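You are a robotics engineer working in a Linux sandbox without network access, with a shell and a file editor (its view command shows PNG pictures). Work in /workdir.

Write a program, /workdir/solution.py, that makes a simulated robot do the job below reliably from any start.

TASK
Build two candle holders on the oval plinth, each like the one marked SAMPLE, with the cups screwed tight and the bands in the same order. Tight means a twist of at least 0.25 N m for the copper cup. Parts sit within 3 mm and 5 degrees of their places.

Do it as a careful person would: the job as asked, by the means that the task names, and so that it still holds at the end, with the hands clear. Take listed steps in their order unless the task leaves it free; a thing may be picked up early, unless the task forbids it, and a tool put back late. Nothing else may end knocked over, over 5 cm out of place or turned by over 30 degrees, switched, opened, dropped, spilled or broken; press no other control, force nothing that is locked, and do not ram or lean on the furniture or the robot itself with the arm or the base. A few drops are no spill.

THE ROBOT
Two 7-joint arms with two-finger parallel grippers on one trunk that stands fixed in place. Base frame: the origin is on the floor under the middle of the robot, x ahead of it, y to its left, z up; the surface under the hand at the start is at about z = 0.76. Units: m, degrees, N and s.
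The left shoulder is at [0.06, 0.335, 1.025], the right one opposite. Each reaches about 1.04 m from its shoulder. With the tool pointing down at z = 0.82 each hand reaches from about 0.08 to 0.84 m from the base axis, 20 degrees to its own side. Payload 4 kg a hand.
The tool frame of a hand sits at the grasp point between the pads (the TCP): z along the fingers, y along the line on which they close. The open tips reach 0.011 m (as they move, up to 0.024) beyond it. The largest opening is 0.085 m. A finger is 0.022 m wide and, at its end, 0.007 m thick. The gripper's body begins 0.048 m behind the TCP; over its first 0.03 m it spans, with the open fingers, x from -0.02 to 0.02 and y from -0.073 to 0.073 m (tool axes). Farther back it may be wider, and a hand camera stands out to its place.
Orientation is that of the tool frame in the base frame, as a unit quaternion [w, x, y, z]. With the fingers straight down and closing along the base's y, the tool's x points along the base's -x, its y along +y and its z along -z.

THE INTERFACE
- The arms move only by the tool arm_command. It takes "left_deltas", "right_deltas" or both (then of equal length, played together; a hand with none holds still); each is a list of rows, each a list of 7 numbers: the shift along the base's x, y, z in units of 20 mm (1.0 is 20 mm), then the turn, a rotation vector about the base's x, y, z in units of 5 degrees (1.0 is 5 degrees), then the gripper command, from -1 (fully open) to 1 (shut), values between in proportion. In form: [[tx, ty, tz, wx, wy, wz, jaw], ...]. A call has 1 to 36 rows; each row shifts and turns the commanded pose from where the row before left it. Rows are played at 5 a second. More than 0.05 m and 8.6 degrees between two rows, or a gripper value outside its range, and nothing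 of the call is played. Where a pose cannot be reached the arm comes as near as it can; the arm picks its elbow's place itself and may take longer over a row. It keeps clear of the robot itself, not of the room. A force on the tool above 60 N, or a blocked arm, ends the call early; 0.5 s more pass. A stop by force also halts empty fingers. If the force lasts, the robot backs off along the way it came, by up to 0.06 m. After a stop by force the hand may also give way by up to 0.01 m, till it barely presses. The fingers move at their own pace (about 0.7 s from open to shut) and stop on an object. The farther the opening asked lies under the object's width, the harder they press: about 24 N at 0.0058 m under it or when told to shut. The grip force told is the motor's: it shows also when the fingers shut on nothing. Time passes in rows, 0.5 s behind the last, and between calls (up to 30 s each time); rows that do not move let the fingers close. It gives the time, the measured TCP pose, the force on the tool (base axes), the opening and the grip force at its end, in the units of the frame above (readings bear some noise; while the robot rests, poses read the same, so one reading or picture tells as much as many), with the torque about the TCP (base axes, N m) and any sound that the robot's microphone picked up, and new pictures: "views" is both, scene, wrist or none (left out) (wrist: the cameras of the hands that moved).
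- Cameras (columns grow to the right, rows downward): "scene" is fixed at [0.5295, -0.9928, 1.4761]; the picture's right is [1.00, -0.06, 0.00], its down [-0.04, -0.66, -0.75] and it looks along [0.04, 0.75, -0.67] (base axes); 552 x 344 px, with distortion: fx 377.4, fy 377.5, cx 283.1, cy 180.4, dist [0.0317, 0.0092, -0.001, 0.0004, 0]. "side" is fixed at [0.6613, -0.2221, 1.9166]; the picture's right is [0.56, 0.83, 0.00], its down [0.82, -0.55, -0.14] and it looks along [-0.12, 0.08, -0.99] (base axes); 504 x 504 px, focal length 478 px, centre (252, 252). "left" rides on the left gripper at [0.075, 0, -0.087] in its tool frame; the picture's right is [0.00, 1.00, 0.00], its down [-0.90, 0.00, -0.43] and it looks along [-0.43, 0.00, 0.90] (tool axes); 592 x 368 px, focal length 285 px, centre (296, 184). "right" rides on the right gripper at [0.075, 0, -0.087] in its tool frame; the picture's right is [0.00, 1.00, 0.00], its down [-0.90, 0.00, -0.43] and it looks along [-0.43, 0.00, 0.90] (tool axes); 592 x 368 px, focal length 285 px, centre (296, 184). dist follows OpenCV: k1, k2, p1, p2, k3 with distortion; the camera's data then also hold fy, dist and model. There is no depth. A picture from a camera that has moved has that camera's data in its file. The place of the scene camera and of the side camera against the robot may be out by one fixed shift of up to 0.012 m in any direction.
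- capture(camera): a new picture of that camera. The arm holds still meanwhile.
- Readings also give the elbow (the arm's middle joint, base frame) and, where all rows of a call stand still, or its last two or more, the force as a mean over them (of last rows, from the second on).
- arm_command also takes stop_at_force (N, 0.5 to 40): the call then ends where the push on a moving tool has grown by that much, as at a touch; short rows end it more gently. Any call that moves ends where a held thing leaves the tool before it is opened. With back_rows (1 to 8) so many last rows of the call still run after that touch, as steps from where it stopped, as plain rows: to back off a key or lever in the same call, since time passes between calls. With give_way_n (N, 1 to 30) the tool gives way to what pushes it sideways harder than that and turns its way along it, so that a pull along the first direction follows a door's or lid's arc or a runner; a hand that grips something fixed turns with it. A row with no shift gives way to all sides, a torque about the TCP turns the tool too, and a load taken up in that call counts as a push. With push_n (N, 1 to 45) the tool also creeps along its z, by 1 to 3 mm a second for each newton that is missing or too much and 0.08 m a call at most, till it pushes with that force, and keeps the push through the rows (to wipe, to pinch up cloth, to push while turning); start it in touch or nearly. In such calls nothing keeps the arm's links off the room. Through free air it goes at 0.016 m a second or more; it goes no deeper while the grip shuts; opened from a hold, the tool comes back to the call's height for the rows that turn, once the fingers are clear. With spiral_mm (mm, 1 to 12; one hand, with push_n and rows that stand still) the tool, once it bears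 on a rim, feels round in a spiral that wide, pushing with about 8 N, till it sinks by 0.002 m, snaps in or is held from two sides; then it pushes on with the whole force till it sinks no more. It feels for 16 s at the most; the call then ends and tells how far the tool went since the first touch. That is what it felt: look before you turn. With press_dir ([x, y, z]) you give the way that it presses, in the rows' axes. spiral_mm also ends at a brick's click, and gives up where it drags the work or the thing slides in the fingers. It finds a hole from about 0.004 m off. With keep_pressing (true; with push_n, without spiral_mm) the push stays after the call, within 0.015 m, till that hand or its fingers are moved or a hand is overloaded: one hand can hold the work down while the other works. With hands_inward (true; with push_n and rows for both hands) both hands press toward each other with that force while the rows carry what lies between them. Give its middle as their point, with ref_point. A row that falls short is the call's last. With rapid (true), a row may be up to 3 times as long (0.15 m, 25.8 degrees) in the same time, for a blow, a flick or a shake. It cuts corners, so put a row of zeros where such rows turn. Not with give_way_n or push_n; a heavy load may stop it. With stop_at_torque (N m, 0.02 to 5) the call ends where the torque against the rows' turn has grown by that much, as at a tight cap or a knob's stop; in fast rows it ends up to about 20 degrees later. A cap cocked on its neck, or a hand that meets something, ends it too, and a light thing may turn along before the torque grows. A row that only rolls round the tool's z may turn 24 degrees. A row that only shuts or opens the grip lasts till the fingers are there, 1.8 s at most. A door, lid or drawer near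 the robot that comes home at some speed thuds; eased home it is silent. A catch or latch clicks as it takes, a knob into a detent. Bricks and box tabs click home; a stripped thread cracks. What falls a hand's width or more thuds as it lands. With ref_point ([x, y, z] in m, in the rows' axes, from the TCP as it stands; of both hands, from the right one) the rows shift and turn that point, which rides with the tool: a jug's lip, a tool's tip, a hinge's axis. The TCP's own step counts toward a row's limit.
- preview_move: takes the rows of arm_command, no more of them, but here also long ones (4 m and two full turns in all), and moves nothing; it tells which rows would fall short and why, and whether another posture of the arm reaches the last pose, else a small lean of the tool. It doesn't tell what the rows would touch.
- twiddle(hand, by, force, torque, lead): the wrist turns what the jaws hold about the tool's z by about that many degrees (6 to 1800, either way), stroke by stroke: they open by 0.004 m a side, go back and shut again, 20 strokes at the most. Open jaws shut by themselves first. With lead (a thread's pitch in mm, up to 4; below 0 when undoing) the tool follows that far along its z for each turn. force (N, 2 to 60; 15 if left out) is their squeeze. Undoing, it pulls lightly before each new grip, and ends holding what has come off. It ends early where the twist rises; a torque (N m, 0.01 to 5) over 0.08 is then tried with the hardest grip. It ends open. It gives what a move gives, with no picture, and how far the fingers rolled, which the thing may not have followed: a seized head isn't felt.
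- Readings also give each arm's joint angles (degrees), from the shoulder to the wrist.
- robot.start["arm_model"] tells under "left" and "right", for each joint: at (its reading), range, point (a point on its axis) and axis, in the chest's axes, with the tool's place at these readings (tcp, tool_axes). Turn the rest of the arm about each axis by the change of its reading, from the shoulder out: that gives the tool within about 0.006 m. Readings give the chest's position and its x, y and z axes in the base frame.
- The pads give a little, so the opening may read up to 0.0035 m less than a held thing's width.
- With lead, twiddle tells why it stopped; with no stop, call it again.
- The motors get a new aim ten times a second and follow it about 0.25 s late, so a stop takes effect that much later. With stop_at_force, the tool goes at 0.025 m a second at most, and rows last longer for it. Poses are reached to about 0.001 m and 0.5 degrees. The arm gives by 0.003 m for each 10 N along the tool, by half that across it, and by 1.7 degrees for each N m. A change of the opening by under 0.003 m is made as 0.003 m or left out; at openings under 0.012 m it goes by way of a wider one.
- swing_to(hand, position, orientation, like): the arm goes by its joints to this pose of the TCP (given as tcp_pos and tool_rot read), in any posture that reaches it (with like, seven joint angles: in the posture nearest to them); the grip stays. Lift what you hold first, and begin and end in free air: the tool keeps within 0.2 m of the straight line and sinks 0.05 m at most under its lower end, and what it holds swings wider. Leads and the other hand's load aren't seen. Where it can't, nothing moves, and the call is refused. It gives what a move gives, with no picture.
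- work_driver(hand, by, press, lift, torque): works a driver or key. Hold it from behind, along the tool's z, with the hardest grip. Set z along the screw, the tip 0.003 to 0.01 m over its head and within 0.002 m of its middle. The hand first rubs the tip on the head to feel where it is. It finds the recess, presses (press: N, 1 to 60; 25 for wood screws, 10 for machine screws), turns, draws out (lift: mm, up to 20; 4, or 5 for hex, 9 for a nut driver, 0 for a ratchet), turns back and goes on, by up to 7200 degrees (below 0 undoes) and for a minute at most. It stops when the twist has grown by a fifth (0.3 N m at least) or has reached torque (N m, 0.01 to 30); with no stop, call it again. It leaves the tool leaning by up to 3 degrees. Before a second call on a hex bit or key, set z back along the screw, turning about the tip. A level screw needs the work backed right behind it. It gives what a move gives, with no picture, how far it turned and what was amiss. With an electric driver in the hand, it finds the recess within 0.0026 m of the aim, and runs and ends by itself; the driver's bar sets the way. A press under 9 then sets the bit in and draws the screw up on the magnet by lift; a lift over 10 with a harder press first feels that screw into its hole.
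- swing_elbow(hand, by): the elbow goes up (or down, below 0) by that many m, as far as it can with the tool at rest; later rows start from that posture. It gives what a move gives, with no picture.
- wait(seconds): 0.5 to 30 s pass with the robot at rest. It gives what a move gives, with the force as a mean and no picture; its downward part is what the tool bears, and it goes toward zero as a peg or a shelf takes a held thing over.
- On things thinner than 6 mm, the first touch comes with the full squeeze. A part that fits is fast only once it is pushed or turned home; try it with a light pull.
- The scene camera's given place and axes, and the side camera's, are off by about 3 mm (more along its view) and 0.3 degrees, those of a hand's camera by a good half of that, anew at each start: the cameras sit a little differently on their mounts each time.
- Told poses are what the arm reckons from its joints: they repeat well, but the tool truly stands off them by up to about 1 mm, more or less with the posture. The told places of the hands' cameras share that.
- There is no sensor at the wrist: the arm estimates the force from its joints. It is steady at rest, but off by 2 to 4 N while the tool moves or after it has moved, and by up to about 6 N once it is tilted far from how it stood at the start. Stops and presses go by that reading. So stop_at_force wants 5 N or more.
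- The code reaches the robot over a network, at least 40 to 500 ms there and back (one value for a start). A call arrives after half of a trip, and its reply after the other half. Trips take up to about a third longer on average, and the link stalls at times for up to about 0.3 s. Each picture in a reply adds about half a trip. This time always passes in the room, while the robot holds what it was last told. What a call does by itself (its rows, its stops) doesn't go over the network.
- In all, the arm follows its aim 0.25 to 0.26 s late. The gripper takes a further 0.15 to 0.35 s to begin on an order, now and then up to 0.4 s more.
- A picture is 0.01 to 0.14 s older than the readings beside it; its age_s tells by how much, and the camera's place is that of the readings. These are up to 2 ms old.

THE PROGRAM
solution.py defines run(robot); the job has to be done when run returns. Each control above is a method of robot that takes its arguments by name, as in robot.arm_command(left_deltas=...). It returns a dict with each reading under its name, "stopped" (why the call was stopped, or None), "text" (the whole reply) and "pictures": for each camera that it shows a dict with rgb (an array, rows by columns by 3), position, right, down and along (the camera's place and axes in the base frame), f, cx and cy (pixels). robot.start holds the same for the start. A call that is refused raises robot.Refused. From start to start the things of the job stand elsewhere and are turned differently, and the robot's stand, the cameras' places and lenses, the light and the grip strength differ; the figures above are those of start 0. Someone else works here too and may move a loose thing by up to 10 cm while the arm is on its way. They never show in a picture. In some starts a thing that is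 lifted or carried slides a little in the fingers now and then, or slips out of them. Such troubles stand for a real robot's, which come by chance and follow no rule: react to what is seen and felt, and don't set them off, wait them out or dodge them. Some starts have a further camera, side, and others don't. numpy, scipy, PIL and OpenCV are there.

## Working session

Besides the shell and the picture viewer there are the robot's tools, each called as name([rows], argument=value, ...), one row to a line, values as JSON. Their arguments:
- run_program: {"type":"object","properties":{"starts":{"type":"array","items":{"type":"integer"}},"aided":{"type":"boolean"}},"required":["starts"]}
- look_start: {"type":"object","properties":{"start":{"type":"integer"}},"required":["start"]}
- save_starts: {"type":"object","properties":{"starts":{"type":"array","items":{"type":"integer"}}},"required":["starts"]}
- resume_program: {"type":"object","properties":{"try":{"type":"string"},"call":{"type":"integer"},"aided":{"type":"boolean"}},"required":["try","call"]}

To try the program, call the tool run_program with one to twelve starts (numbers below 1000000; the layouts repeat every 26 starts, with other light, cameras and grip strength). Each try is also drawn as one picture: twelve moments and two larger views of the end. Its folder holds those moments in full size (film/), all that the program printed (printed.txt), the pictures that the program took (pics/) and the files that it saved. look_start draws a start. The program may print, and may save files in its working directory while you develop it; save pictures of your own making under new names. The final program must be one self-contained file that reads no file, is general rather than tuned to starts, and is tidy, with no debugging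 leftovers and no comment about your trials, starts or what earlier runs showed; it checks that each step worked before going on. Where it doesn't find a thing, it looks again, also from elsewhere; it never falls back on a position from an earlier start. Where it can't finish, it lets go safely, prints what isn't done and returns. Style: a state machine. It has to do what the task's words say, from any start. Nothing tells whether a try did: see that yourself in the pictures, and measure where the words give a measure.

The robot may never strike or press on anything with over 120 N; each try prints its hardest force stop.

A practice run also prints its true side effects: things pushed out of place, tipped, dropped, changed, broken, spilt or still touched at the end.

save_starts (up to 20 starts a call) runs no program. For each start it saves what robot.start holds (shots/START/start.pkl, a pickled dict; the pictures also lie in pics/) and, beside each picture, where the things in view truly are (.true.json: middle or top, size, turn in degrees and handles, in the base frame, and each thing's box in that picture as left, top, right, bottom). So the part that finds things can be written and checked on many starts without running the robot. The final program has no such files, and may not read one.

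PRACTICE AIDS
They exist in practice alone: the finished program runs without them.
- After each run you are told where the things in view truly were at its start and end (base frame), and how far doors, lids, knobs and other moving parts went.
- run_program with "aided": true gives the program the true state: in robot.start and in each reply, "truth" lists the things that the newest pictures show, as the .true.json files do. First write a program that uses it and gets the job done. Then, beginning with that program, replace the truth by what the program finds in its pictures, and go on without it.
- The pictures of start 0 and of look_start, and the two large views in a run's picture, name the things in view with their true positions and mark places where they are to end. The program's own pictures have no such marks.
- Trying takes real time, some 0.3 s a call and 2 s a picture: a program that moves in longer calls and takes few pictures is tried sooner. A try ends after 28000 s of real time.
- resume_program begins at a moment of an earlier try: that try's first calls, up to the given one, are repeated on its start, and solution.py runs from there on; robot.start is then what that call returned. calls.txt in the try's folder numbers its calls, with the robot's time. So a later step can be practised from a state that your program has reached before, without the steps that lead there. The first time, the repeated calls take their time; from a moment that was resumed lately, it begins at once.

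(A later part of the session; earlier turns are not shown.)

run_program(starts=[1014,1028,1031,1032,1033,1035,1036,1038,1039])

```text
start 1014: the program ran to its end; ended at 1198 s after 419 calls; force stops 0; side effects: none; picture: runs/027_start1014/film.png
truly, at the start (base frame, m): oval plinth middle [0.658, -0.176, 0.794], turned 90.0 degrees; domed foot middle [0.6, 0.228, 0.77], turned -3.0 degrees; crystal bead middle [0.692, -0.021, 0.771], turned -7.0 degrees; silver rhinestone band middle [0.515, 0.26, 0.769], turned 67.0 degrees; black rhinestone band middle [0.522, -0.204, 0.769], turned 113.0 degrees; pink rhinestone band middle [0.531, 0.025, 0.769], turned 43.0 degrees; silver rhinestone band middle [0.596, 0.138, 0.769], turned -122.0 degrees; pink flameless candle middle [0.614, 0.039, 0.788], turned -99.0 degrees; domed foot middle [0.567, -0.345, 0.77], turned -148.0 degrees; crystal bead middle [0.568, -0.087, 0.771], turned -71.0 degrees; silver rhinestone band middle [0.71, -0.591, 0.769], turned -47.0 degrees; black rhinestone band middle [0.581, -0.463, 0.769], turned 122.0 degrees; pink rhinestone band middle [0.661, -0.343, 0.769], turned -109.0 degrees; silver rhinestone band middle [0.474, -0.485, 0.769], turned -144.0 degrees; pink flameless candle middle [0.567, -0.603, 0.788], turned -50.0 degrees; copper cup middle [0.695, 0.118, 0.816], turned -68.0 degrees
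truly, at the end (base frame, m): oval plinth middle [0.657, -0.176, 0.794], turned 90.0 degrees; domed foot middle [0.657, -0.119, 0.786], turned -82.0 degrees; crystal bead middle [0.657, -0.121, 0.807], turned -16.0 degrees; silver rhinestone band middle [0.657, -0.12, 0.863], turned 43.0 degrees; black rhinestone band middle [0.658, -0.12, 0.881], turned 114.0 degrees; pink rhinestone band middle [0.657, -0.119, 0.899], turned 34.0 degrees; silver rhinestone band middle [0.657, -0.12, 0.917], turned -147.0 degrees; pink flameless candle middle [0.657, -0.12, 0.943], turned -108.0 degrees; domed foot middle [0.657, -0.231, 0.786], turned -136.0 degrees; crystal bead middle [0.658, -0.232, 0.807], turned -78.0 degrees; silver rhinestone band middle [0.658, -0.231, 0.863], turned -7.0 degrees; black rhinestone band middle [0.658, -0.232, 0.881], turned 161.0 degrees; pink rhinestone band middle [0.658, -0.231, 0.899], turned -69.0 degrees; silver rhinestone band middle [0.658, -0.232, 0.917], turned -133.0 degrees; pink flameless candle middle [0.658, -0.231, 0.943], turned -13.0 degrees; copper cup middle [0.658, -0.232, 0.874], turned -142.0 degrees
examine: the right arm fell short
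A bead is found at [ 0.692 -0.023  0.773], tilted by 9 degrees.
The sample's bands, from below: ['silver', 'black', 'pink', 'silver']
The cup is not where it was.
A cup is found at [0.695 0.117 0.816], tilted by 0 degrees.
The cup is tight after 1469 degrees, with a twist of 0.45 N m.
The cup is tight after 1495 degrees, with a twist of 0.42 N m.
left: [] 0 troubles 0

start 1028: the program ran to its end; ended at 1314 s after 506 calls; force stops 0; side effects: none; picture: runs/027_start1028/film.png
truly, at the start (base frame, m): oval plinth middle [0.598, -0.06, 0.794], turned -92.0 degrees; domed foot middle [0.484, 0.089, 0.77], turned 150.0 degrees; crystal bead middle [0.514, -0.102, 0.771], turned -169.0 degrees; silver rhinestone band middle [0.486, 0.326, 0.769], turned -129.0 degrees; black rhinestone band middle [0.637, 0.103, 0.769], turned -93.0 degrees; pink rhinestone band middle [0.462, 0.209, 0.769], turned -167.0 degrees; silver rhinestone band middle [0.637, 0.344, 0.769], turned 88.0 degrees; pink flameless candle middle [0.447, -0.112, 0.788], turned 102.0 degrees; domed foot middle [0.447, -0.342, 0.77], turned -130.0 degrees; crystal bead middle [0.539, -0.393, 0.771], turned 40.0 degrees; silver rhinestone band middle [0.639, -0.487, 0.769], turned -45.0 degrees; black rhinestone band middle [0.422, -0.218, 0.769], turned -50.0 degrees; pink rhinestone band middle [0.653, -0.241, 0.769], turned 176.0 degrees; silver rhinestone band middle [0.496, -0.508, 0.769], turned -150.0 degrees; pink flameless candle middle [0.512, -0.211, 0.788], turned 18.0 degrees; copper cup middle [0.596, 0.226, 0.787], turned -75.0 degrees
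truly, at the end (base frame, m): oval plinth middle [0.598, -0.062, 0.794], turned -93.0 degrees; domed foot middle [0.601, -0.007, 0.786], turned 148.0 degrees; crystal bead middle [0.6, -0.007, 0.807], turned -149.0 degrees; silver rhinestone band middle [0.6, -0.007, 0.917], turned -161.0 degrees; black rhinestone band middle [0.601, -0.007, 0.881], turned -81.0 degrees; pink rhinestone band middle [0.601, -0.006, 0.899], turned -137.0 degrees; silver rhinestone band middle [0.601, -0.006, 0.863], turned 41.0 degrees; pink flameless candle middle [0.601, -0.007, 0.943], turned 84.0 degrees; domed foot middle [0.596, -0.118, 0.786], turned -108.0 degrees; crystal bead middle [0.596, -0.117, 0.807], turned 77.0 degrees; silver rhinestone band middle [0.596, -0.118, 0.917], turned -8.0 degrees; black rhinestone band middle [0.596, -0.118, 0.881], turned -43.0 degrees; pink rhinestone band middle [0.595, -0.118, 0.899], turned -160.0 degrees; silver rhinestone band middle [0.596, -0.119, 0.863], turned -114.0 degrees; pink flameless candle middle [0.595, -0.119, 0.943], turned 40.0 degrees; copper cup middle [0.596, -0.118, 0.874], turned 158.0 degrees
The sample's bands, from below: ['silver', 'black', 'pink', 'silver']
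put_on: the foot doesn't go on
A foot is found at [0.483 0.089 0.77 ], tilted by 0 degrees.
The cup is not where it was.
The cup is tight after 1479 degrees, with a twist of 0.37 N m.
The cup is tight after 1485 degrees, with a twist of 0.45 N m.
left: [] 0 troubles 0

start 1031: the program ran to its end; ended at 1073 s after 409 calls; force stops 0; side effects: none; picture: runs/027_start1031/film.png
truly, at the start (base frame, m): oval plinth middle [0.72, -0.143, 0.794], turned -90.0 degrees; domed foot middle [0.656, 0.089, 0.77], turned 25.0 degrees; crystal bead middle [0.609, -0.205, 0.771], turned -67.0 degrees; silver rhinestone band middle [0.563, 0.092, 0.769], turned -27.0 degrees; black rhinestone band middle [0.759, 0.094, 0.769], turned -80.0 degrees; pink rhinestone band middle [0.566, 0.234, 0.769], turned -168.0 degrees; silver rhinestone band middle [0.593, 0.33, 0.769], turned 132.0 degrees; pink flameless candle middle [0.612, -0.041, 0.788], turned -117.0 degrees; domed foot middle [0.539, -0.436, 0.77], turned -9.0 degrees; crystal bead middle [0.618, -0.143, 0.771], turned 87.0 degrees; silver rhinestone band middle [0.662, -0.538, 0.769], turned 52.0 degrees; black rhinestone band middle [0.66, -0.335, 0.769], turned 168.0 degrees; pink rhinestone band middle [0.741, -0.302, 0.769], turned -92.0 degrees; silver rhinestone band middle [0.566, -0.345, 0.769], turned 43.0 degrees; pink flameless candle middle [0.549, -0.131, 0.788], turned 54.0 degrees; copper cup middle [0.703, 0.193, 0.787], turned 176.0 degrees
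truly, at the end (base frame, m): oval plinth middle [0.72, -0.143, 0.794], turned -90.0 degrees; domed foot middle [0.719, -0.088, 0.786], turned 15.0 degrees; crystal bead middle [0.72, -0.199, 0.807], turned -27.0 degrees; silver rhinestone band middle [0.72, -0.087, 0.917], turned -50.0 degrees; black rhinestone band middle [0.72, -0.087, 0.881], turned -67.0 degrees; pink rhinestone band middle [0.719, -0.088, 0.899], turned 169.0 degrees; silver rhinestone band middle [0.72, -0.087, 0.863], turned 159.0 degrees; pink flameless candle middle [0.719, -0.088, 0.943], turned -141.0 degrees; domed foot middle [0.72, -0.199, 0.786], turned 63.0 degrees; crystal bead middle [0.719, -0.088, 0.807], turned 136.0 degrees; silver rhinestone band middle [0.72, -0.199, 0.863], turned 143.0 degrees; black rhinestone band middle [0.72, -0.199, 0.881], turned 135.0 degrees; pink rhinestone band middle [0.72, -0.199, 0.899], turned -111.0 degrees; silver rhinestone band middle [0.72, -0.199, 0.917], turned -6.0 degrees; pink flameless candle middle [0.72, -0.199, 0.943], turned 95.0 degrees; copper cup middle [0.72, -0.087, 0.874], turned -69.0 degrees
The sample's bands, from below: ['silver', 'black', 'pink', 'silver']
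The cup is tight after 1467 degrees, with a twist of 0.51 N m.
The cup is tight after 1463 degrees, with a twist of 0.56 N m.
left: [] 0 troubles 0

start 1032: the program ran to its end; ended at 1276 s after 476 calls; force stops 0; side effects: none; picture: runs/027_start1032/film.png
truly, at the start (base frame, m): oval plinth middle [0.699, -0.062, 0.794], turned -94.0 degrees; domed foot middle [0.587, 0.011, 0.77], turned -47.0 degrees; crystal bead middle [0.589, 0.226, 0.771], turned 136.0 degrees; silver rhinestone band middle [0.66, 0.26, 0.769], turned -89.0 degrees; black rhinestone band middle [0.748, 0.278, 0.769], turned 46.0 degrees; pink rhinestone band middle [0.562, 0.402, 0.769], turned 169.0 degrees; silver rhinestone band middle [0.695, 0.402, 0.769], turned 41.0 degrees; pink flameless candle middle [0.614, 0.138, 0.788], turned -44.0 degrees; domed foot middle [0.553, -0.266, 0.77], turned -98.0 degrees; crystal bead middle [0.563, -0.071, 0.771], turned 27.0 degrees; silver rhinestone band middle [0.761, -0.375, 0.769], turned -57.0 degrees; black rhinestone band middle [0.568, -0.177, 0.769], turned -142.0 degrees; pink rhinestone band middle [0.752, -0.21, 0.769], turned -90.0 degrees; silver rhinestone band middle [0.544, -0.388, 0.769], turned -155.0 degrees; pink flameless candle middle [0.627, -0.399, 0.788], turned -141.0 degrees; copper cup middle [0.724, 0.135, 0.787], turned 79.0 degrees
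truly, at the end (base frame, m): oval plinth middle [0.7, -0.062, 0.794], turned -95.0 degrees; domed foot middle [0.705, -0.007, 0.786], turned -81.0 degrees; crystal bead middle [0.705, -0.006, 0.807], turned 62.0 degrees; silver rhinestone band middle [0.705, -0.006, 0.917], turned -147.0 degrees; black rhinestone band middle [0.705, -0.006, 0.881], turned 19.0 degrees; pink rhinestone band middle [0.705, -0.006, 0.899], turned -175.0 degrees; silver rhinestone band middle [0.705, -0.006, 0.863], turned 28.0 degrees; pink flameless candle middle [0.705, -0.007, 0.943], turned -31.0 degrees; domed foot middle [0.696, -0.117, 0.786], turned -96.0 degrees; crystal bead middle [0.696, -0.117, 0.807], turned 17.0 degrees; silver rhinestone band middle [0.695, -0.118, 0.917], turned -38.0 degrees; black rhinestone band middle [0.695, -0.117, 0.881], turned 162.0 degrees; pink rhinestone band middle [0.695, -0.118, 0.899], turned -147.0 degrees; silver rhinestone band middle [0.695, -0.118, 0.863], turned 56.0 degrees; pink flameless candle middle [0.696, -0.118, 0.943], turned -79.0 degrees; copper cup middle [0.705, -0.006, 0.874], turned -148.0 degrees
The sample's bands, from below: ['silver', 'black', 'pink', 'silver']
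The cup is tight after 1472 degrees, with a twist of 0.40 N m.
The cup is tight after 1471 degrees, with a twist of 0.78 N m.
left: [] 0 troubles 0

start 1033: the program ran to its end; ended at 1221 s after 452 calls; force stops 0; side effects: none; picture: runs/027_start1033/film.png
truly, at the start (base frame, m): oval plinth middle [0.729, -0.03, 0.794], turned -94.0 degrees; domed foot middle [0.642, 0.174, 0.77], turned 142.0 degrees; crystal bead middle [0.609, -0.038, 0.771], turned 0.0 degrees; silver rhinestone band middle [0.541, 0.224, 0.769], turned 59.0 degrees; black rhinestone band middle [0.752, 0.12, 0.769], turned -90.0 degrees; pink rhinestone band middle [0.747, 0.23, 0.769], turned -145.0 degrees; silver rhinestone band middle [0.687, 0.344, 0.769], turned -155.0 degrees; pink flameless candle middle [0.585, 0.033, 0.788], turned -80.0 degrees; domed foot middle [0.66, -0.421, 0.77], turned -143.0 degrees; crystal bead middle [0.544, -0.341, 0.771], turned 45.0 degrees; silver rhinestone band middle [0.637, -0.293, 0.769], turned -166.0 degrees; black rhinestone band middle [0.567, -0.202, 0.769], turned -85.0 degrees; pink rhinestone band middle [0.728, -0.184, 0.769], turned -105.0 degrees; silver rhinestone band middle [0.754, -0.425, 0.769], turned -15.0 degrees; pink flameless candle middle [0.639, -0.191, 0.788], turned -102.0 degrees; copper cup middle [0.582, 0.362, 0.787], turned 81.0 degrees
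truly, at the end (base frame, m): oval plinth middle [0.73, -0.03, 0.794], turned -93.0 degrees; domed foot middle [0.733, 0.026, 0.786], turned 179.0 degrees; silver rhinestone band middle [0.733, 0.026, 0.917], turned 84.0 degrees; black rhinestone band middle [0.732, 0.025, 0.881], turned -57.0 degrees; pink rhinestone band middle [0.733, 0.025, 0.899], turned -150.0 degrees; silver rhinestone band middle [0.733, 0.025, 0.863], turned 148.0 degrees; pink flameless candle middle [0.734, 0.026, 0.943], turned -120.0 degrees; domed foot middle [0.727, -0.085, 0.786], turned -81.0 degrees; crystal bead middle [0.726, -0.086, 0.807], turned -87.0 degrees; silver rhinestone band middle [0.727, -0.086, 0.917], turned -103.0 degrees; black rhinestone band middle [0.727, -0.087, 0.881], turned -20.0 degrees; pink rhinestone band middle [0.727, -0.087, 0.899], turned -157.0 degrees; silver rhinestone band middle [0.727, -0.086, 0.863], turned 9.0 degrees; pink flameless candle middle [0.727, -0.085, 0.943], turned -128.0 degrees; copper cup middle [0.733, 0.026, 0.874], turned 100.0 degrees; copper cup middle [0.727, -0.086, 0.874], turned -108.0 degrees
The sample's bands, from below: ['silver', 'black', 'pink', 'silver']
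The cup is tight after 1479 degrees, with a twist of 0.76 N m.
The cup is tight after 1471 degrees, with a twist of 0.67 N m.
The pink band is not where it was.
The pink band is not where it was.
left: [] 0 troubles 0

start 1035: the program ran to its end; ended at 1086 s after 388 calls; force stops 0; side effects: none; picture: runs/027_start1035/film.png
truly, at the start (base frame, m): oval plinth middle [0.61, -0.115, 0.794], turned -92.0 degrees; domed foot middle [0.621, 0.17, 0.77], turned 20.0 degrees; crystal bead middle [0.509, -0.018, 0.771], turned -36.0 degrees; silver rhinestone band middle [0.6, 0.367, 0.769], turned -144.0 degrees; black rhinestone band middle [0.618, 0.033, 0.769], turned -91.0 degrees; pink rhinestone band middle [0.502, 0.14, 0.769], turned -154.0 degrees; silver rhinestone band middle [0.489, 0.357, 0.769], turned -141.0 degrees; pink flameless candle middle [0.494, -0.107, 0.788], turned 25.0 degrees; domed foot middle [0.637, -0.323, 0.77], turned 79.0 degrees; crystal bead middle [0.541, -0.271, 0.771], turned 36.0 degrees; silver rhinestone band middle [0.455, -0.386, 0.769], turned -76.0 degrees; black rhinestone band middle [0.553, -0.491, 0.769], turned 69.0 degrees; pink rhinestone band middle [0.505, -0.184, 0.769], turned 0.0 degrees; silver rhinestone band middle [0.458, -0.475, 0.769], turned -9.0 degrees; pink flameless candle middle [0.469, -0.279, 0.788], turned 73.0 degrees; copper cup middle [0.55, 0.248, 0.787], turned -175.0 degrees
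truly, at the end (base frame, m): oval plinth middle [0.612, -0.114, 0.794], turned -91.0 degrees; domed foot middle [0.613, -0.059, 0.786], turned 14.0 degrees; crystal bead middle [0.613, -0.059, 0.807], turned -46.0 degrees; silver rhinestone band middle [0.613, -0.059, 0.863], turned 121.0 degrees; black rhinestone band middle [0.613, -0.059, 0.881], turned 161.0 degrees; pink rhinestone band middle [0.613, -0.058, 0.899], turned -122.0 degrees; silver rhinestone band middle [0.612, -0.058, 0.917], turned 93.0 degrees; pink flameless candle middle [0.614, -0.059, 0.943], turned -8.0 degrees; domed foot middle [0.61, -0.171, 0.786], turned 140.0 degrees; crystal bead middle [0.61, -0.17, 0.807], turned 118.0 degrees; silver rhinestone band middle [0.611, -0.171, 0.917], turned -62.0 degrees; black rhinestone band middle [0.611, -0.17, 0.881], turned 115.0 degrees; pink rhinestone band middle [0.611, -0.17, 0.899], turned -44.0 degrees; silver rhinestone band middle [0.61, -0.17, 0.863], turned 66.0 degrees; pink flameless candle middle [0.611, -0.171, 0.943], turned 73.0 degrees; copper cup middle [0.61, -0.17, 0.874], turned -81.0 degrees
The sample's bands, from below: ['silver', 'black', 'pink', 'silver']
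The cup is tight after 1503 degrees, with a twist of 0.49 N m.
The pink band is not where it was.
The cup is tight after 1486 degrees, with a twist of 0.38 N m.
left: [] 0 troubles 0

start 1036: the program ran to its end; ended at 1083 s after 398 calls; force stops 0; side effects: none; picture: runs/027_start1036/film.png
truly, at the start (base frame, m): oval plinth middle [0.69, -0.095, 0.794], turned -90.0 degrees; domed foot middle [0.556, 0.344, 0.77], turned -99.0 degrees; crystal bead middle [0.717, 0.047, 0.771], turned -21.0 degrees; silver rhinestone band middle [0.562, 0.033, 0.769], turned -131.0 degrees; black rhinestone band middle [0.596, -0.124, 0.769], turned -97.0 degrees; pink rhinestone band middle [0.615, 0.223, 0.769], turned 68.0 degrees; silver rhinestone band middle [0.677, 0.354, 0.769], turned -163.0 degrees; pink flameless candle middle [0.666, 0.115, 0.788], turned 157.0 degrees; domed foot middle [0.553, -0.35, 0.77], turned 155.0 degrees; crystal bead middle [0.768, -0.156, 0.771], turned -80.0 degrees; silver rhinestone band middle [0.743, -0.454, 0.769], turned 11.0 degrees; black rhinestone band middle [0.579, -0.251, 0.769], turned 34.0 degrees; pink rhinestone band middle [0.701, -0.264, 0.769], turned -71.0 degrees; silver rhinestone band middle [0.575, -0.468, 0.769], turned 43.0 degrees; pink flameless candle middle [0.682, -0.338, 0.788], turned 161.0 degrees; copper cup middle [0.757, 0.232, 0.787], turned 119.0 degrees
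truly, at the end (base frame, m): oval plinth middle [0.688, -0.096, 0.794], turned -91.0 degrees; domed foot middle [0.688, -0.04, 0.786], turned 19.0 degrees; crystal bead middle [0.687, -0.151, 0.807], turned -35.0 degrees; silver rhinestone band middle [0.689, -0.04, 0.917], turned -105.0 degrees; black rhinestone band middle [0.688, -0.04, 0.881], turned -104.0 degrees; pink rhinestone band middle [0.688, -0.04, 0.899], turned 98.0 degrees; silver rhinestone band middle [0.689, -0.039, 0.863], turned -163.0 degrees; pink flameless candle middle [0.689, -0.04, 0.943], turned 151.0 degrees; domed foot middle [0.687, -0.151, 0.786], turned 171.0 degrees; crystal bead middle [0.69, -0.04, 0.807], turned -84.0 degrees; silver rhinestone band middle [0.687, -0.152, 0.917], turned 103.0 degrees; black rhinestone band middle [0.687, -0.151, 0.881], turned -24.0 degrees; pink rhinestone band middle [0.687, -0.152, 0.899], turned -99.0 degrees; silver rhinestone band middle [0.687, -0.152, 0.863], turned 12.0 degrees; pink flameless candle middle [0.687, -0.152, 0.943], turned 164.0 degrees; copper cup middle [0.689, -0.04, 0.874], turned -166.0 degrees
The sample's bands, from below: ['silver', 'black', 'pink', 'silver']
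The cup is tight after 1483 degrees, with a twist of 0.40 N m.
The cup is tight after 1473 degrees, with a twist of 0.49 N m.
left: [] 0 troubles 0

start 1038: the program ran to its end; ended at 1085 s after 373 calls; force stops 0; side effects: none; picture: runs/027_start1038/film.png
truly, at the start (base frame, m): oval plinth middle [0.64, -0.045, 0.794], turned -90.0 degrees; domed foot middle [0.572, 0.181, 0.77], turned 84.0 degrees; crystal bead middle [0.696, 0.111, 0.771], turned 154.0 degrees; silver rhinestone band middle [0.574, 0.321, 0.769], turned 101.0 degrees; black rhinestone band middle [0.694, 0.229, 0.769], turned -167.0 degrees; pink rhinestone band middle [0.506, 0.094, 0.769], turned 102.0 degrees; silver rhinestone band middle [0.627, 0.418, 0.769], turned 127.0 degrees; pink flameless candle middle [0.502, 0.238, 0.788], turned 9.0 degrees; domed foot middle [0.617, -0.309, 0.77], turned -54.0 degrees; crystal bead middle [0.623, -0.215, 0.771], turned 151.0 degrees; silver rhinestone band middle [0.697, -0.192, 0.769], turned -179.0 degrees; black rhinestone band middle [0.477, -0.132, 0.769], turned -66.0 degrees; pink rhinestone band middle [0.524, -0.339, 0.769], turned 96.0 degrees; silver rhinestone band middle [0.537, -0.429, 0.769], turned 16.0 degrees; pink flameless candle middle [0.692, -0.444, 0.788], turned -77.0 degrees; copper cup middle [0.529, -0.01, 0.787], turned -177.0 degrees
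truly, at the end (base frame, m): oval plinth middle [0.64, -0.045, 0.794], turned -90.0 degrees; domed foot middle [0.64, 0.01, 0.786], turned 71.0 degrees; crystal bead middle [0.639, 0.011, 0.807], turned 141.0 degrees; silver rhinestone band middle [0.64, 0.011, 0.917], turned 13.0 degrees; black rhinestone band middle [0.641, 0.011, 0.881], turned -167.0 degrees; pink rhinestone band middle [0.64, 0.012, 0.899], turned 57.0 degrees; silver rhinestone band middle [0.64, 0.011, 0.863], turned 47.0 degrees; pink flameless candle middle [0.64, 0.01, 0.943], turned -1.0 degrees; domed foot middle [0.64, -0.1, 0.786], turned -18.0 degrees; crystal bead middle [0.64, -0.1, 0.807], turned 159.0 degrees; silver rhinestone band middle [0.639, -0.101, 0.917], turned -151.0 degrees; black rhinestone band middle [0.639, -0.101, 0.881], turned -30.0 degrees; pink rhinestone band middle [0.639, -0.1, 0.899], turned 118.0 degrees; silver rhinestone band middle [0.639, -0.101, 0.863], turned 69.0 degrees; pink flameless candle middle [0.639, -0.101, 0.943], turned -39.0 degrees; copper cup middle [0.64, 0.011, 0.874], turned -155.0 degrees
The sample's bands, from below: ['silver', 'black', 'pink', 'silver']
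The cup is tight after 1470 degrees, with a twist of 0.55 N m.
The pink band is not where it was.
The cup is tight after 1467 degrees, with a twist of 0.65 N m.
left: [] 0 troubles 0

start 1039: the program ran to its end; ended at 1053 s after 372 calls; force stops 0; side effects: none; picture: runs/027_start1039/film.png
truly, at the start (base frame, m): oval plinth middle [0.571, -0.187, 0.794], turned -89.0 degrees; domed foot middle [0.579, 0.212, 0.77], turned -175.0 degrees; crystal bead middle [0.497, 0.226, 0.771], turned -134.0 degrees; silver rhinestone band middle [0.461, 0.139, 0.769], turned -179.0 degrees; black rhinestone band middle [0.462, -0.203, 0.769], turned -86.0 degrees; pink rhinestone band middle [0.518, 0.03, 0.769], turned -94.0 degrees; silver rhinestone band middle [0.623, 0.13, 0.769], turned 172.0 degrees; pink flameless candle middle [0.486, -0.038, 0.788], turned -83.0 degrees; domed foot middle [0.492, -0.469, 0.77], turned -96.0 degrees; crystal bead middle [0.482, -0.281, 0.771], turned 166.0 degrees; silver rhinestone band middle [0.62, -0.577, 0.769], turned -141.0 degrees; black rhinestone band middle [0.516, -0.357, 0.769], turned -66.0 degrees; pink rhinestone band middle [0.518, -0.566, 0.769], turned 88.0 degrees; silver rhinestone band middle [0.435, -0.579, 0.769], turned 104.0 degrees; pink flameless candle middle [0.559, -0.491, 0.788], turned -3.0 degrees; copper cup middle [0.644, -0.008, 0.787], turned 149.0 degrees
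truly, at the end (base frame, m): oval plinth middle [0.572, -0.187, 0.794], turned -90.0 degrees; domed foot middle [0.571, -0.131, 0.786], turned -143.0 degrees; crystal bead middle [0.571, -0.132, 0.807], turned -113.0 degrees; silver rhinestone band middle [0.571, -0.132, 0.863], turned 173.0 degrees; black rhinestone band middle [0.572, -0.131, 0.881], turned 174.0 degrees; pink rhinestone band middle [0.572, -0.132, 0.899], turned -118.0 degrees; silver rhinestone band middle [0.572, -0.132, 0.917], turned 148.0 degrees; pink flameless candle middle [0.571, -0.132, 0.943], turned -92.0 degrees; domed foot middle [0.572, -0.243, 0.786], turned -72.0 degrees; crystal bead middle [0.572, -0.242, 0.807], turned -170.0 degrees; silver rhinestone band middle [0.572, -0.243, 0.917], turned -115.0 degrees; black rhinestone band middle [0.572, -0.243, 0.881], turned -57.0 degrees; pink rhinestone band middle [0.572, -0.243, 0.899], turned 99.0 degrees; silver rhinestone band middle [0.571, -0.243, 0.863], turned 111.0 degrees; pink flameless candle middle [0.573, -0.244, 0.943], turned 82.0 degrees; copper cup middle [0.571, -0.131, 0.874], turned -75.0 degrees
The sample's bands, from below: [None, 'silver', 'black', 'pink']
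The sample's bands, from below: ['silver', 'black', 'pink', 'silver']
The cup is tight after 1466 degrees, with a twist of 0.56 N m.
The cup is tight after 1470 degrees, with a twist of 0.55 N m.
left: [] 0 troubles 0
```

View /workdir/runs/027_start1028/film.png

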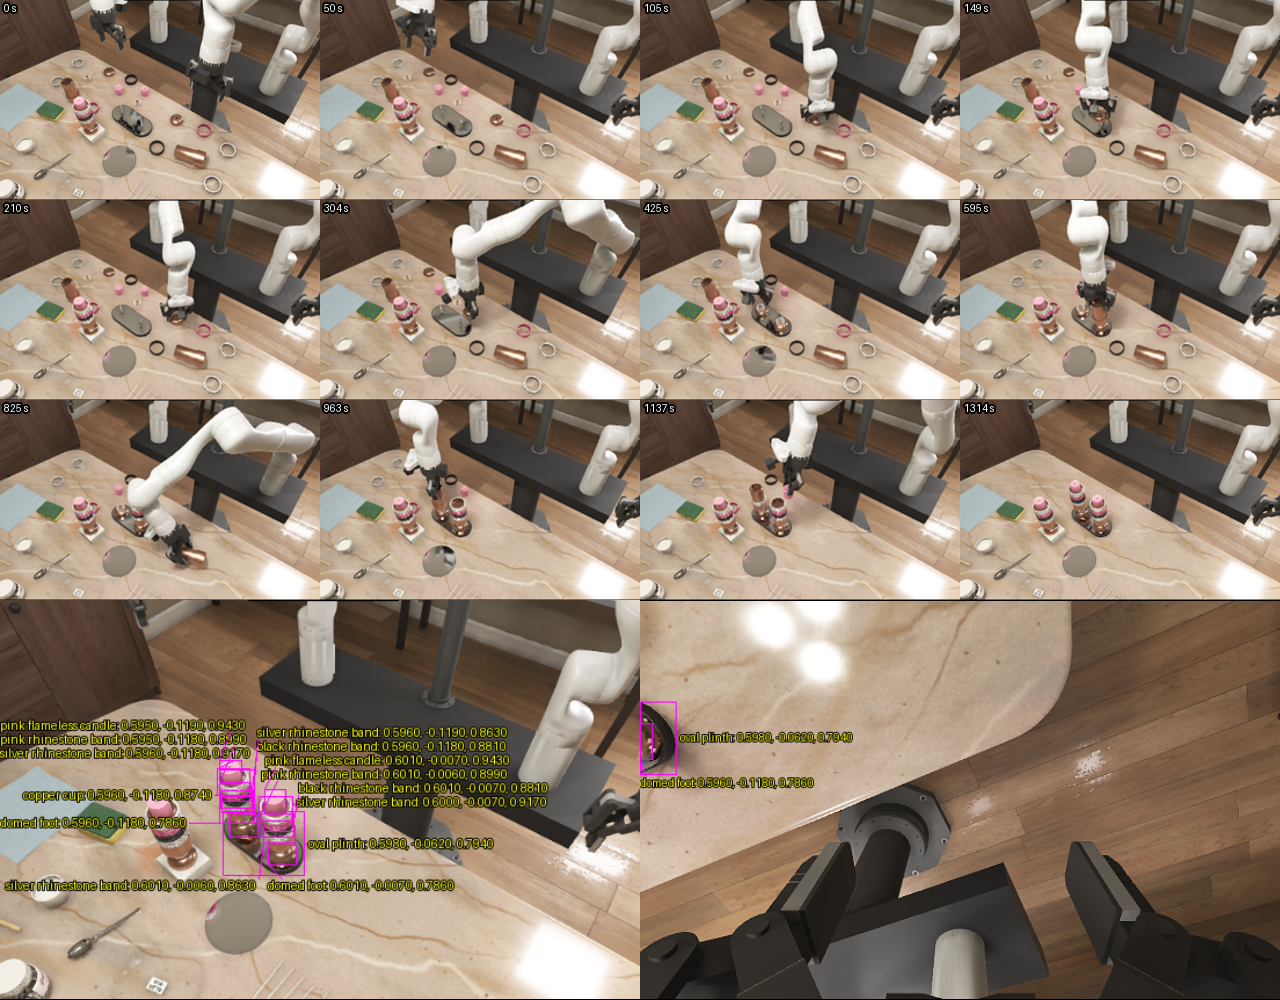

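```bash
cd /workdir && ls runs/027_start1028 && cat tools/tr.py && cat src/e_scan.py
```

```text
calls.txt
film
film.png
log.pkl
pics
printed.txt
solution.py
trace.txt
# tr.py run [from-call to-call] : compact trace
import sys,re
L=open(f'/workdir/runs/{sys.argv[1]}/trace.txt').read().split('\n')
a,b=(int(sys.argv[2]),int(sys.argv[3])) if len(sys.argv)>3 else (0,0)
n=0
for l in L:
    m=re.match(r'   #(\d+)',l)
    if m: n=int(m.group(1))
    if b:
        if a<=n<=b:
            l=l.replace("'press_dir': [0, 0, -1]",'').replace("'stop_at_force': 7",'F7').replace("'views': 'wrist'",'V').replace("'stop_at_torque'",'T').replace("'push_n'",'P').replace(', ',' ').replace('0.','.')
            print(re.sub(r'\s+',' ',l)[:int(sys.argv[4]) if len(sys.argv)>4 else 210])
    elif not m and not l.startswith('=='): print(n,re.sub(r'\s+',' ',l.replace('np.float64',''))[:170])


# ---------------------------------------------------------------- finding the parts

class Chart:
    """A grid of square cells, on which pictures are laid out as seen at a given height above the table."""

    def __init__(self, low, high, cell):
        self.cell = cell
        self.xy = np.stack(np.meshgrid(*[np.arange(a, b, cell) for a, b in zip(low, high)], indexing="ij"), -1)

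    def pixels(self, view, height):
        return view.project(np.dstack([self.xy, np.full(self.xy.shape[:2], TABLE + height)]))

    def colour(self, views, name, height):
        """The mean of a colour over the views, and the number of views that see each cell."""
        total = seen = 0.0
        for view in views:
            uv = self.pixels(view, height)
            clear = view.sample(view.clear, uv).astype(np.float32)
            total, seen = total + clear * view.sample(view.maps[name], uv), seen + clear
        return total / np.maximum(seen, 1), seen

    def rings(self, views, height, radii):
        """How well edges lie on circles of these radii about each cell."""
        n = int(max(radii) / self.cell) + 3
        x, y = np.mgrid[-n:n + 1, -n:n + 1] * self.cell
        ring = sum(np.exp(-0.5 * ((np.hypot(x, y) - r) / (0.7 * self.cell)) ** 2) for r in radii)
        ring, bearing = ring / ring.sum(), 2 * np.arctan2(y, x)
        along, across, seen = np.zeros((3, *self.xy.shape[:2]), np.float32)
        for view in views:
            uv = self.pixels(view, height)
            blur = 0.4 * self.cell * view.f / max(view.pose.p[2] - TABLE - height, 0.05)
            tone = view.sample(cv2.GaussianBlur(view.tone, (0, 0), blur), uv)
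            clear = cv2.erode(view.sample(view.clear, uv), np.ones((3, 3), np.uint8))
            dx, dy = (cv2.Sobel(tone, cv2.CV_32F, *d, scale=1 / 8) for d in ((0, 1), (1, 0)))
            xx, yy, xy = (dx * dx).sum(axis=2), (dy * dy).sum(axis=2), (dx * dy).sum(axis=2)
            size = np.sqrt(xx + yy)
            weight = clear / ((size + 1e-4) * (size + 2 * EDGE))
            along, across, seen = along + weight * (xx - yy), across + weight * 2 * xy, seen + clear
        score = cv2.filter2D(along, -1, ring * np.cos(bearing)) + cv2.filter2D(across, -1, ring * np.sin(bearing))
        return score / (cv2.filter2D(seen, -1, ring) + 0.3)

    def peaks(self, score, least, spacing, most):
        """The cells of the highest local maxima, best first."""
        cells = np.argwhere((score > least) & (score == ndimage.maximum_filter(score, int(spacing / self.cell))))
        best = []
        for cell in cells[np.argsort(-score[tuple(cells.T)])]:
            if len(best) < most and all(apart(cell, other) * self.cell > spacing / 2 for other in best):
                best.append(tuple(cell))
        return best

    def spot(self, cell):
        return np.array([*self.xy[cell], TABLE])


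def hue(views, name, points):
    """A colour's values at those of the points that each view shows."""
    values = np.concatenate([view.colour(name, points)[view.shows(points)] for view in views])
    return values if len(values) else np.zeros(1)


def lying(kind, middle, toward):
    """The pose of a part on its side, with its top toward this heading."""
    droop = 3.0 if kind == "cup" else 0
    pose = Pose(middle, turn(Z, toward) @ turn(Y, 90 + droop))
    rest = 0.027 if kind == "cup" else SHAPES[kind].radius
    return pose.shifted(Z * (TABLE + rest - middle[2]) - pose.axis * SHAPES[kind].height / 2)


def band_colour(views, pose):
    """The colour of a band's top face, or None where that is no band's."""
    rim = pose.apply(circle(18, 26.7))
    if hue(views, "pink", rim).mean() > 0.5:
        return "pink"
    if hue(views, "copper", rim).mean() > 0.3:
        return None
    contrast = np.median(hue(views, "light", rim)) - np.median(hue(views, "light", pose.apply(circle(0, 40))))
    return "black" if contrast < -0.2 else "silver" if contrast > -0.05 else None


# For each kind of part: its colour, points in it that show this colour, and the least share that must.
LOOKS = {
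    "foot": ("copper", np.vstack([circle(9, 24), circle(14, 18)]), 0.3),
    "bead": ("brass", np.vstack([circle(22, 6), circle(12, 5)]), 0.06),
    "candle": ("pink", np.vstack([circle(38, 12), circle(20, 8)]), 0.6),
    "cup": ("copper", np.vstack([circle(z, 18, 12) for z in (12, 35, 58, 80, 102)]), 0.4),
}


def halo(views, thing, colour):
    """How much of the thing's close surroundings in the pictures has this colour."""
    values = []
    for view in views:
        corners = cv2.convexHull(view.project(thing.cloud).astype(np.float32))[:, 0]
        uv = corners + 6 * unit(corners - corners.mean(axis=0))
        values += list(view.sample(view.maps[colour], uv)[view.sample(view.clear, uv) > 0])
    return float(np.mean(values)) if values else 1.0


def hollow(thing, views):
    """How much darker the hole in the thing's upper end is than the face round it."""
    end = thing.shape.height * 1000 * (thing.tilt < 90)
    face, hole = (hue(views, "light", thing.pose.apply(circle(end, radius))).mean() for radius in (6, 2))
    return face - hole


def coloured(thing, views):
    """Whether the thing has the colours of its kind; a band is told its colour."""
    if thing.kind == "band":
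        thing.colour = band_colour(views, thing.pose)
        return thing.colour is not None
    if thing.kind == "bead" and thing.tilt < 45:
        tinted = hue(views, "brass", thing.pose.apply(circle(11, 14))).mean() > 0.3
        if tinted or thing.merit < 0.65 and hollow(thing, views) < 0.1:
            return False
    if thing.kind in LOOKS:
        name, points, least = LOOKS[thing.kind]
        return hue(views, name, thing.pose.apply(points)).mean() > least
    return True


def verify(kind, views, poses, reach, alone=True):
    """The thing of this kind near one of these poses and as high, where the views bear it out; else None.

    A thing that is taken to stand alone has to have bare table round it.
    """
    shape = SHAPES[kind]
    shares = [view.shows(poses[0].apply(shape.cloud)).mean() for view in views]
    if max(shares) < 0.6:
        return None
    views = [view for view, share in zip(views, shares) if share > 0.3]
    pose = search(shape, views, poses, lattice(reach, 2 * int(reach / 0.001) + 1, 2))
    pose, support = fit(shape, views, pose, (3, 3, 0.5, 0, 0, 4))
    thing = Thing(kind, pose)
    thing.merit = support - 0.6 * alone * max(halo(views, thing, "strange") - 0.25, 0)
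    return thing if thing.merit > (0.42 if kind in ("bead", "plinth") else 0.49) and coloured(thing, views) else None


def guess_upright(chart, views):
    rims = (("band", 0.018, (0.0284, 0.0255), 16), ("foot", 0.003, (0.0285,), 20), ("bead", 0.022, (0.0075, 0.0045), 12),
            ("candle", 0.038, (0.017,), 8), ("cup", 0.113, (0.024, 0.0193), 4))
    for kind, height, radii, most in rims:
        score = chart.rings(views, height, radii)
        if kind in LOOKS:
            tint, _ = chart.colour(views, LOOKS[kind][0], height)
            score = score * (cv2.blur(tint, (int(1.4 * radii[0] / chart.cell),) * 2) > LOOKS[kind][2] / 3)
        for cell in chart.peaks(score, 0.12, 0.03, most):
            yield kind, [Pose(chart.spot(cell))], 0.005


def guess_lying_cups(chart, views):
    tint, _ = chart.colour(views, "copper", 0.027)
    length, width = SHAPES["cup"].height, 0.05
    n = int((length / 2 + 0.02) / chart.cell)
    x, y = np.mgrid[-n:n + 1, -n:n + 1] * chart.cell
    headings, scores = np.arange(0, 180, 10), []
    for toward in headings:
        c, s, _ = level(toward)
        beyond = np.maximum(np.abs(x * c + y * s) - length / 2, np.abs(y * c - x * s) - width / 2)
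        inside, around = beyond < 0, (beyond > 0.004) & (beyond < 0.012)
        scores.append(cv2.filter2D(tint, -1, inside / inside.sum() - around / around.sum()))
    for cell in chart.peaks(np.max(scores, axis=0), 0.3, length / 2, 10):
        toward = headings[np.argmax([score[cell] for score in scores])]
        ways = [toward + stray + flip for stray in (-8, -4, 0, 4, 8) for flip in (0, 180)]
        yield "cup", [lying("cup", chart.spot(cell), way) for way in ways], 0.007


def find_parts(views, low, high):
    """The loose parts that the views show on the table between these corners."""
    fine, coarse = Chart(low, high, 0.0015), Chart(low, high, 0.003)
    guesses = [*guess_upright(fine, views), *guess_lying_cups(coarse, views)]
    found = [verify(kind, views, poses, reach) for kind, poses, reach in guesses]
    things = []
    for thing in sorted(filter(None, found), key=lambda thing: -thing.merit):
        if Room(things).distance(thing.middle) > 0.6 * thing.shape.radius:
            things.append(thing)
    return things


def find_plinth(views, low, high):
    """The plinth, by the half circles at its ends; None where the views show none."""
    chart = Chart(low, high, 0.002)
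    ends = [chart.spot(cell) for cell in chart.peaks(chart.rings(views, 0.015, (0.043,)), 0.08, 0.02, 20)]
    found = [verify("plinth", views, [Pose((a + b) / 2, turn(Z, heading(b - a)))], 0.003)
             for i, a in enumerate(ends) for b in ends[:i] if abs(apart(a, b) - 0.112) < 0.008]
    return max(filter(None, found), key=lambda thing: thing.merit, default=None)


def find_clutter(views, known, low, high):
    """Prisms round whatever else looks unlike the table."""
    chart = Chart(low, high, 0.004)
    views = [view.without([thing.cloud for thing in known]) for view in views]
    strange = np.maximum(*(chart.colour(views, name, 0.005)[0] for name in ("strange", "dark"))) > 0.7
    strange = ndimage.binary_opening(strange, np.ones((5, 5)))
    return [[*xy, *xy, 0.008, TABLE + 0.03] for xy in chart.xy[::3, ::3][strange[::3, ::3]]]


def find_sample(views, low, high):
    """The finished holder, by a candle high over a copper collar; its origin is the cup's underside."""
    chart, shape, guesses = Chart(low, high, 0.004), SHAPES["sample"], []
    for height in np.arange(0.045, 0.125, 0.005):
        candle, seen = chart.colour(views, "pink", height + 0.122)
        collar, _ = chart.colour(views, "copper", height + 0.012)
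        score = cv2.blur(candle * (seen > 1), (7, 7)) * cv2.blur(collar, (7, 7))
        guesses += [(score[cell], Pose(chart.spot(cell) + height * Z)) for cell in chart.peaks(score, 0.2, 0.05, 2)]
    found = []
    for _, pose in sorted(guesses, key=lambda guess: -guess[0])[:8]:
        pose = search(shape, views, [pose], lattice(0.008, 9, 3))
        pose, support = fit(shape, views, pose, (3, 3, 3, 0, 0, 0))
        if all(read_bands(views, pose)):
            found.append(Thing("sample", pose, merit=support))
    return max(found, key=lambda thing: thing.merit, default=None)


def read_bands(views, pose):
    """The colours of the bands on the cup at this pose, lowest first; None where there is none to be seen."""
    colours = []
    for middle in (45, 63, 81, 99):
        points = pose.apply(np.vstack([circle(middle + up, 28.5, 48) for up in (-4, 0, 4)]))
        values = []
        for view in views:
            facing = unit((points - pose.p) * [1, 1, 0]) @ unit((view.pose.p - pose.p) * [1, 1, 0]) > 0.65
            seen = points[facing & view.shows(points)]
            values += zip(*(view.colour(name, seen) for name in ("pink", "copper", "light")))
        pink, copper, light = np.median(values, axis=0) if len(values) > 9 else (0, 1, 0)
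        colours.append("pink" if pink > 0.5 else None if copper > 0.5 else "black" if light < -0.85 else "silver")
    return colours


# ---------------------------------------------------------------- finding a part that has fallen

def find_leads(kind, views, known, low, high):
    """Places, each with a score, where a patch has the colour of this kind and is no known thing."""
    chart, (colour, _, _) = Chart(low, high, 0.003), LOOKS[kind]
    views = [view.without([thing.cloud for thing in known]) for view in views]
    tint = np.maximum(*(chart.colour(views, colour, height)[0] for height in (0.02, 0.035)))
    size = (0.005 if kind == "bead" else 0.5 * SHAPES[kind].radius) / chart.cell
    score = cv2.GaussianBlur(tint, (0, 0), size) - cv2.GaussianBlur(tint, (0, 0), 4 * size)
    return [(chart.spot(cell), score[cell]) for cell in chart.peaks(score, 0.1, 0.08, 30)]


def patch_middle(colour, views, spot, reach):
    """The middle of the patch of room, about this large and near the spot, that has this colour in all the views."""
    cells = (lattice(1, 35, 3) * [reach + 0.03, reach + 0.03, 0.045] + spot + 0.045 * Z).reshape(-1, 35, 3)
    seen = np.array([view.sample(view.clear, view.project(cells)) for view in views])
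    tint = (seen * [view.colour(colour, cells) for view in views]).sum(axis=0) / (seen.sum(axis=0) + 0.5)
    cells, middle = cells.reshape(-1, 3), spot + 0.025 * Z
    for _ in range(5):
        nearness = np.exp(-(np.linalg.norm(cells - middle, axis=1) / (reach + 0.01)) ** 4)
        middle = np.average(cells, axis=0, weights=nearness * tint.ravel() ** 6 + 1e-12)
    return middle


def wick_first(candle, views):
    """The candle, turned end for end where the views show its wick at the other end."""
    views = [view.behind([candle]) for view in views]
    ways = [candle.pose, candle.pose.turned(turn(candle.pose.R[:, 1], 180), candle.middle)]
    candle.pose = max(ways, key=lambda pose: fit(WICK, views, pose, (0.5, 0.5, 0.5, 0, 0, 0))[1])
    return candle


def guess_fallen(kind, views, middle):
    """Poses of a part near this middle: standing on the table or the plinth, and tilted every way."""
    shape, soft = SHAPES[kind], [view.softened() for view in views]
    for height in (0, 0.016):
        yield search(shape, views, [Pose([*middle[:2], TABLE + height])], lattice(0.018, 37, 2))
    for tilt in range(0, 91 if kind == "bead" else 181, 30):
        for toward in np.linspace(0, 360, int(14 * np.sin(np.radians(tilt))) + 1, endpoint=False):
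            R = turn(Z, toward) @ turn(Y, tilt)
            pose = search(shape, soft, [Pose(middle - R[:, 2] * shape.height / 2, R)], lattice(0.012, 9, 3))
            yield search(shape, views, [pose], lattice(0.002, 5, 3))


def find_fallen(kind, views, known, spot):
    """The part of this kind near the spot, however it lies and whatever it rests on; None where there is none."""
    shape, colour, found = SHAPES[kind], LOOKS[kind][0], []
    bare = [view.without([thing.cloud for thing in known]) for view in views]
    for pose in guess_fallen(kind, views, patch_middle(colour, bare, spot, max(shape.radius, shape.height / 2))):
        pose, support = fit(shape, views, pose, (5, 5, 5, 12, 12, 0), pose.R, (4, 4, 3, 3, 2, 2))
        thing = Thing(kind, Pose(pose.p, turn(Z, heading(pose.axis)) @ turn(Y, angle(pose.axis, Z))), merit=support)
        in_sight = sum(view.shows(thing.cloud).mean() > 0.6 for view in views) > 1
        new = all(np.linalg.norm(thing.middle - other.middle) > 0.02 for other in known if other.kind == kind)
        if support > 0.5 and in_sight and new and -0.004 < thing.lowest - TABLE < 0.03 and coloured(thing, views):
            holed = ramp(hollow(thing, views), 0, 0.5) if kind == "foot" else 0
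            found.append((thing, support + 0.3 * holed - halo(views, thing, colour)))
    best, score = max(found, key=last_of, default=(None, 0))
    if score < 0.3:
        return None
    return wick_first(best, views) if kind == "candle" else best


def rest_pose(thing):
    """The exact pose of a thing that stands or lies on the table; None where it does neither."""
    if thing.lowest < TABLE + 0.004 and thing.upright:
        return Pose([*thing.middle[:2], TABLE])
    if thing.lowest < TABLE + 0.004 and thing.kind in ("cup", "candle") and abs(thing.tilt - 92) < 6:
        return lying(thing.kind, thing.middle, heading(thing.pose.axis))
    return None
```

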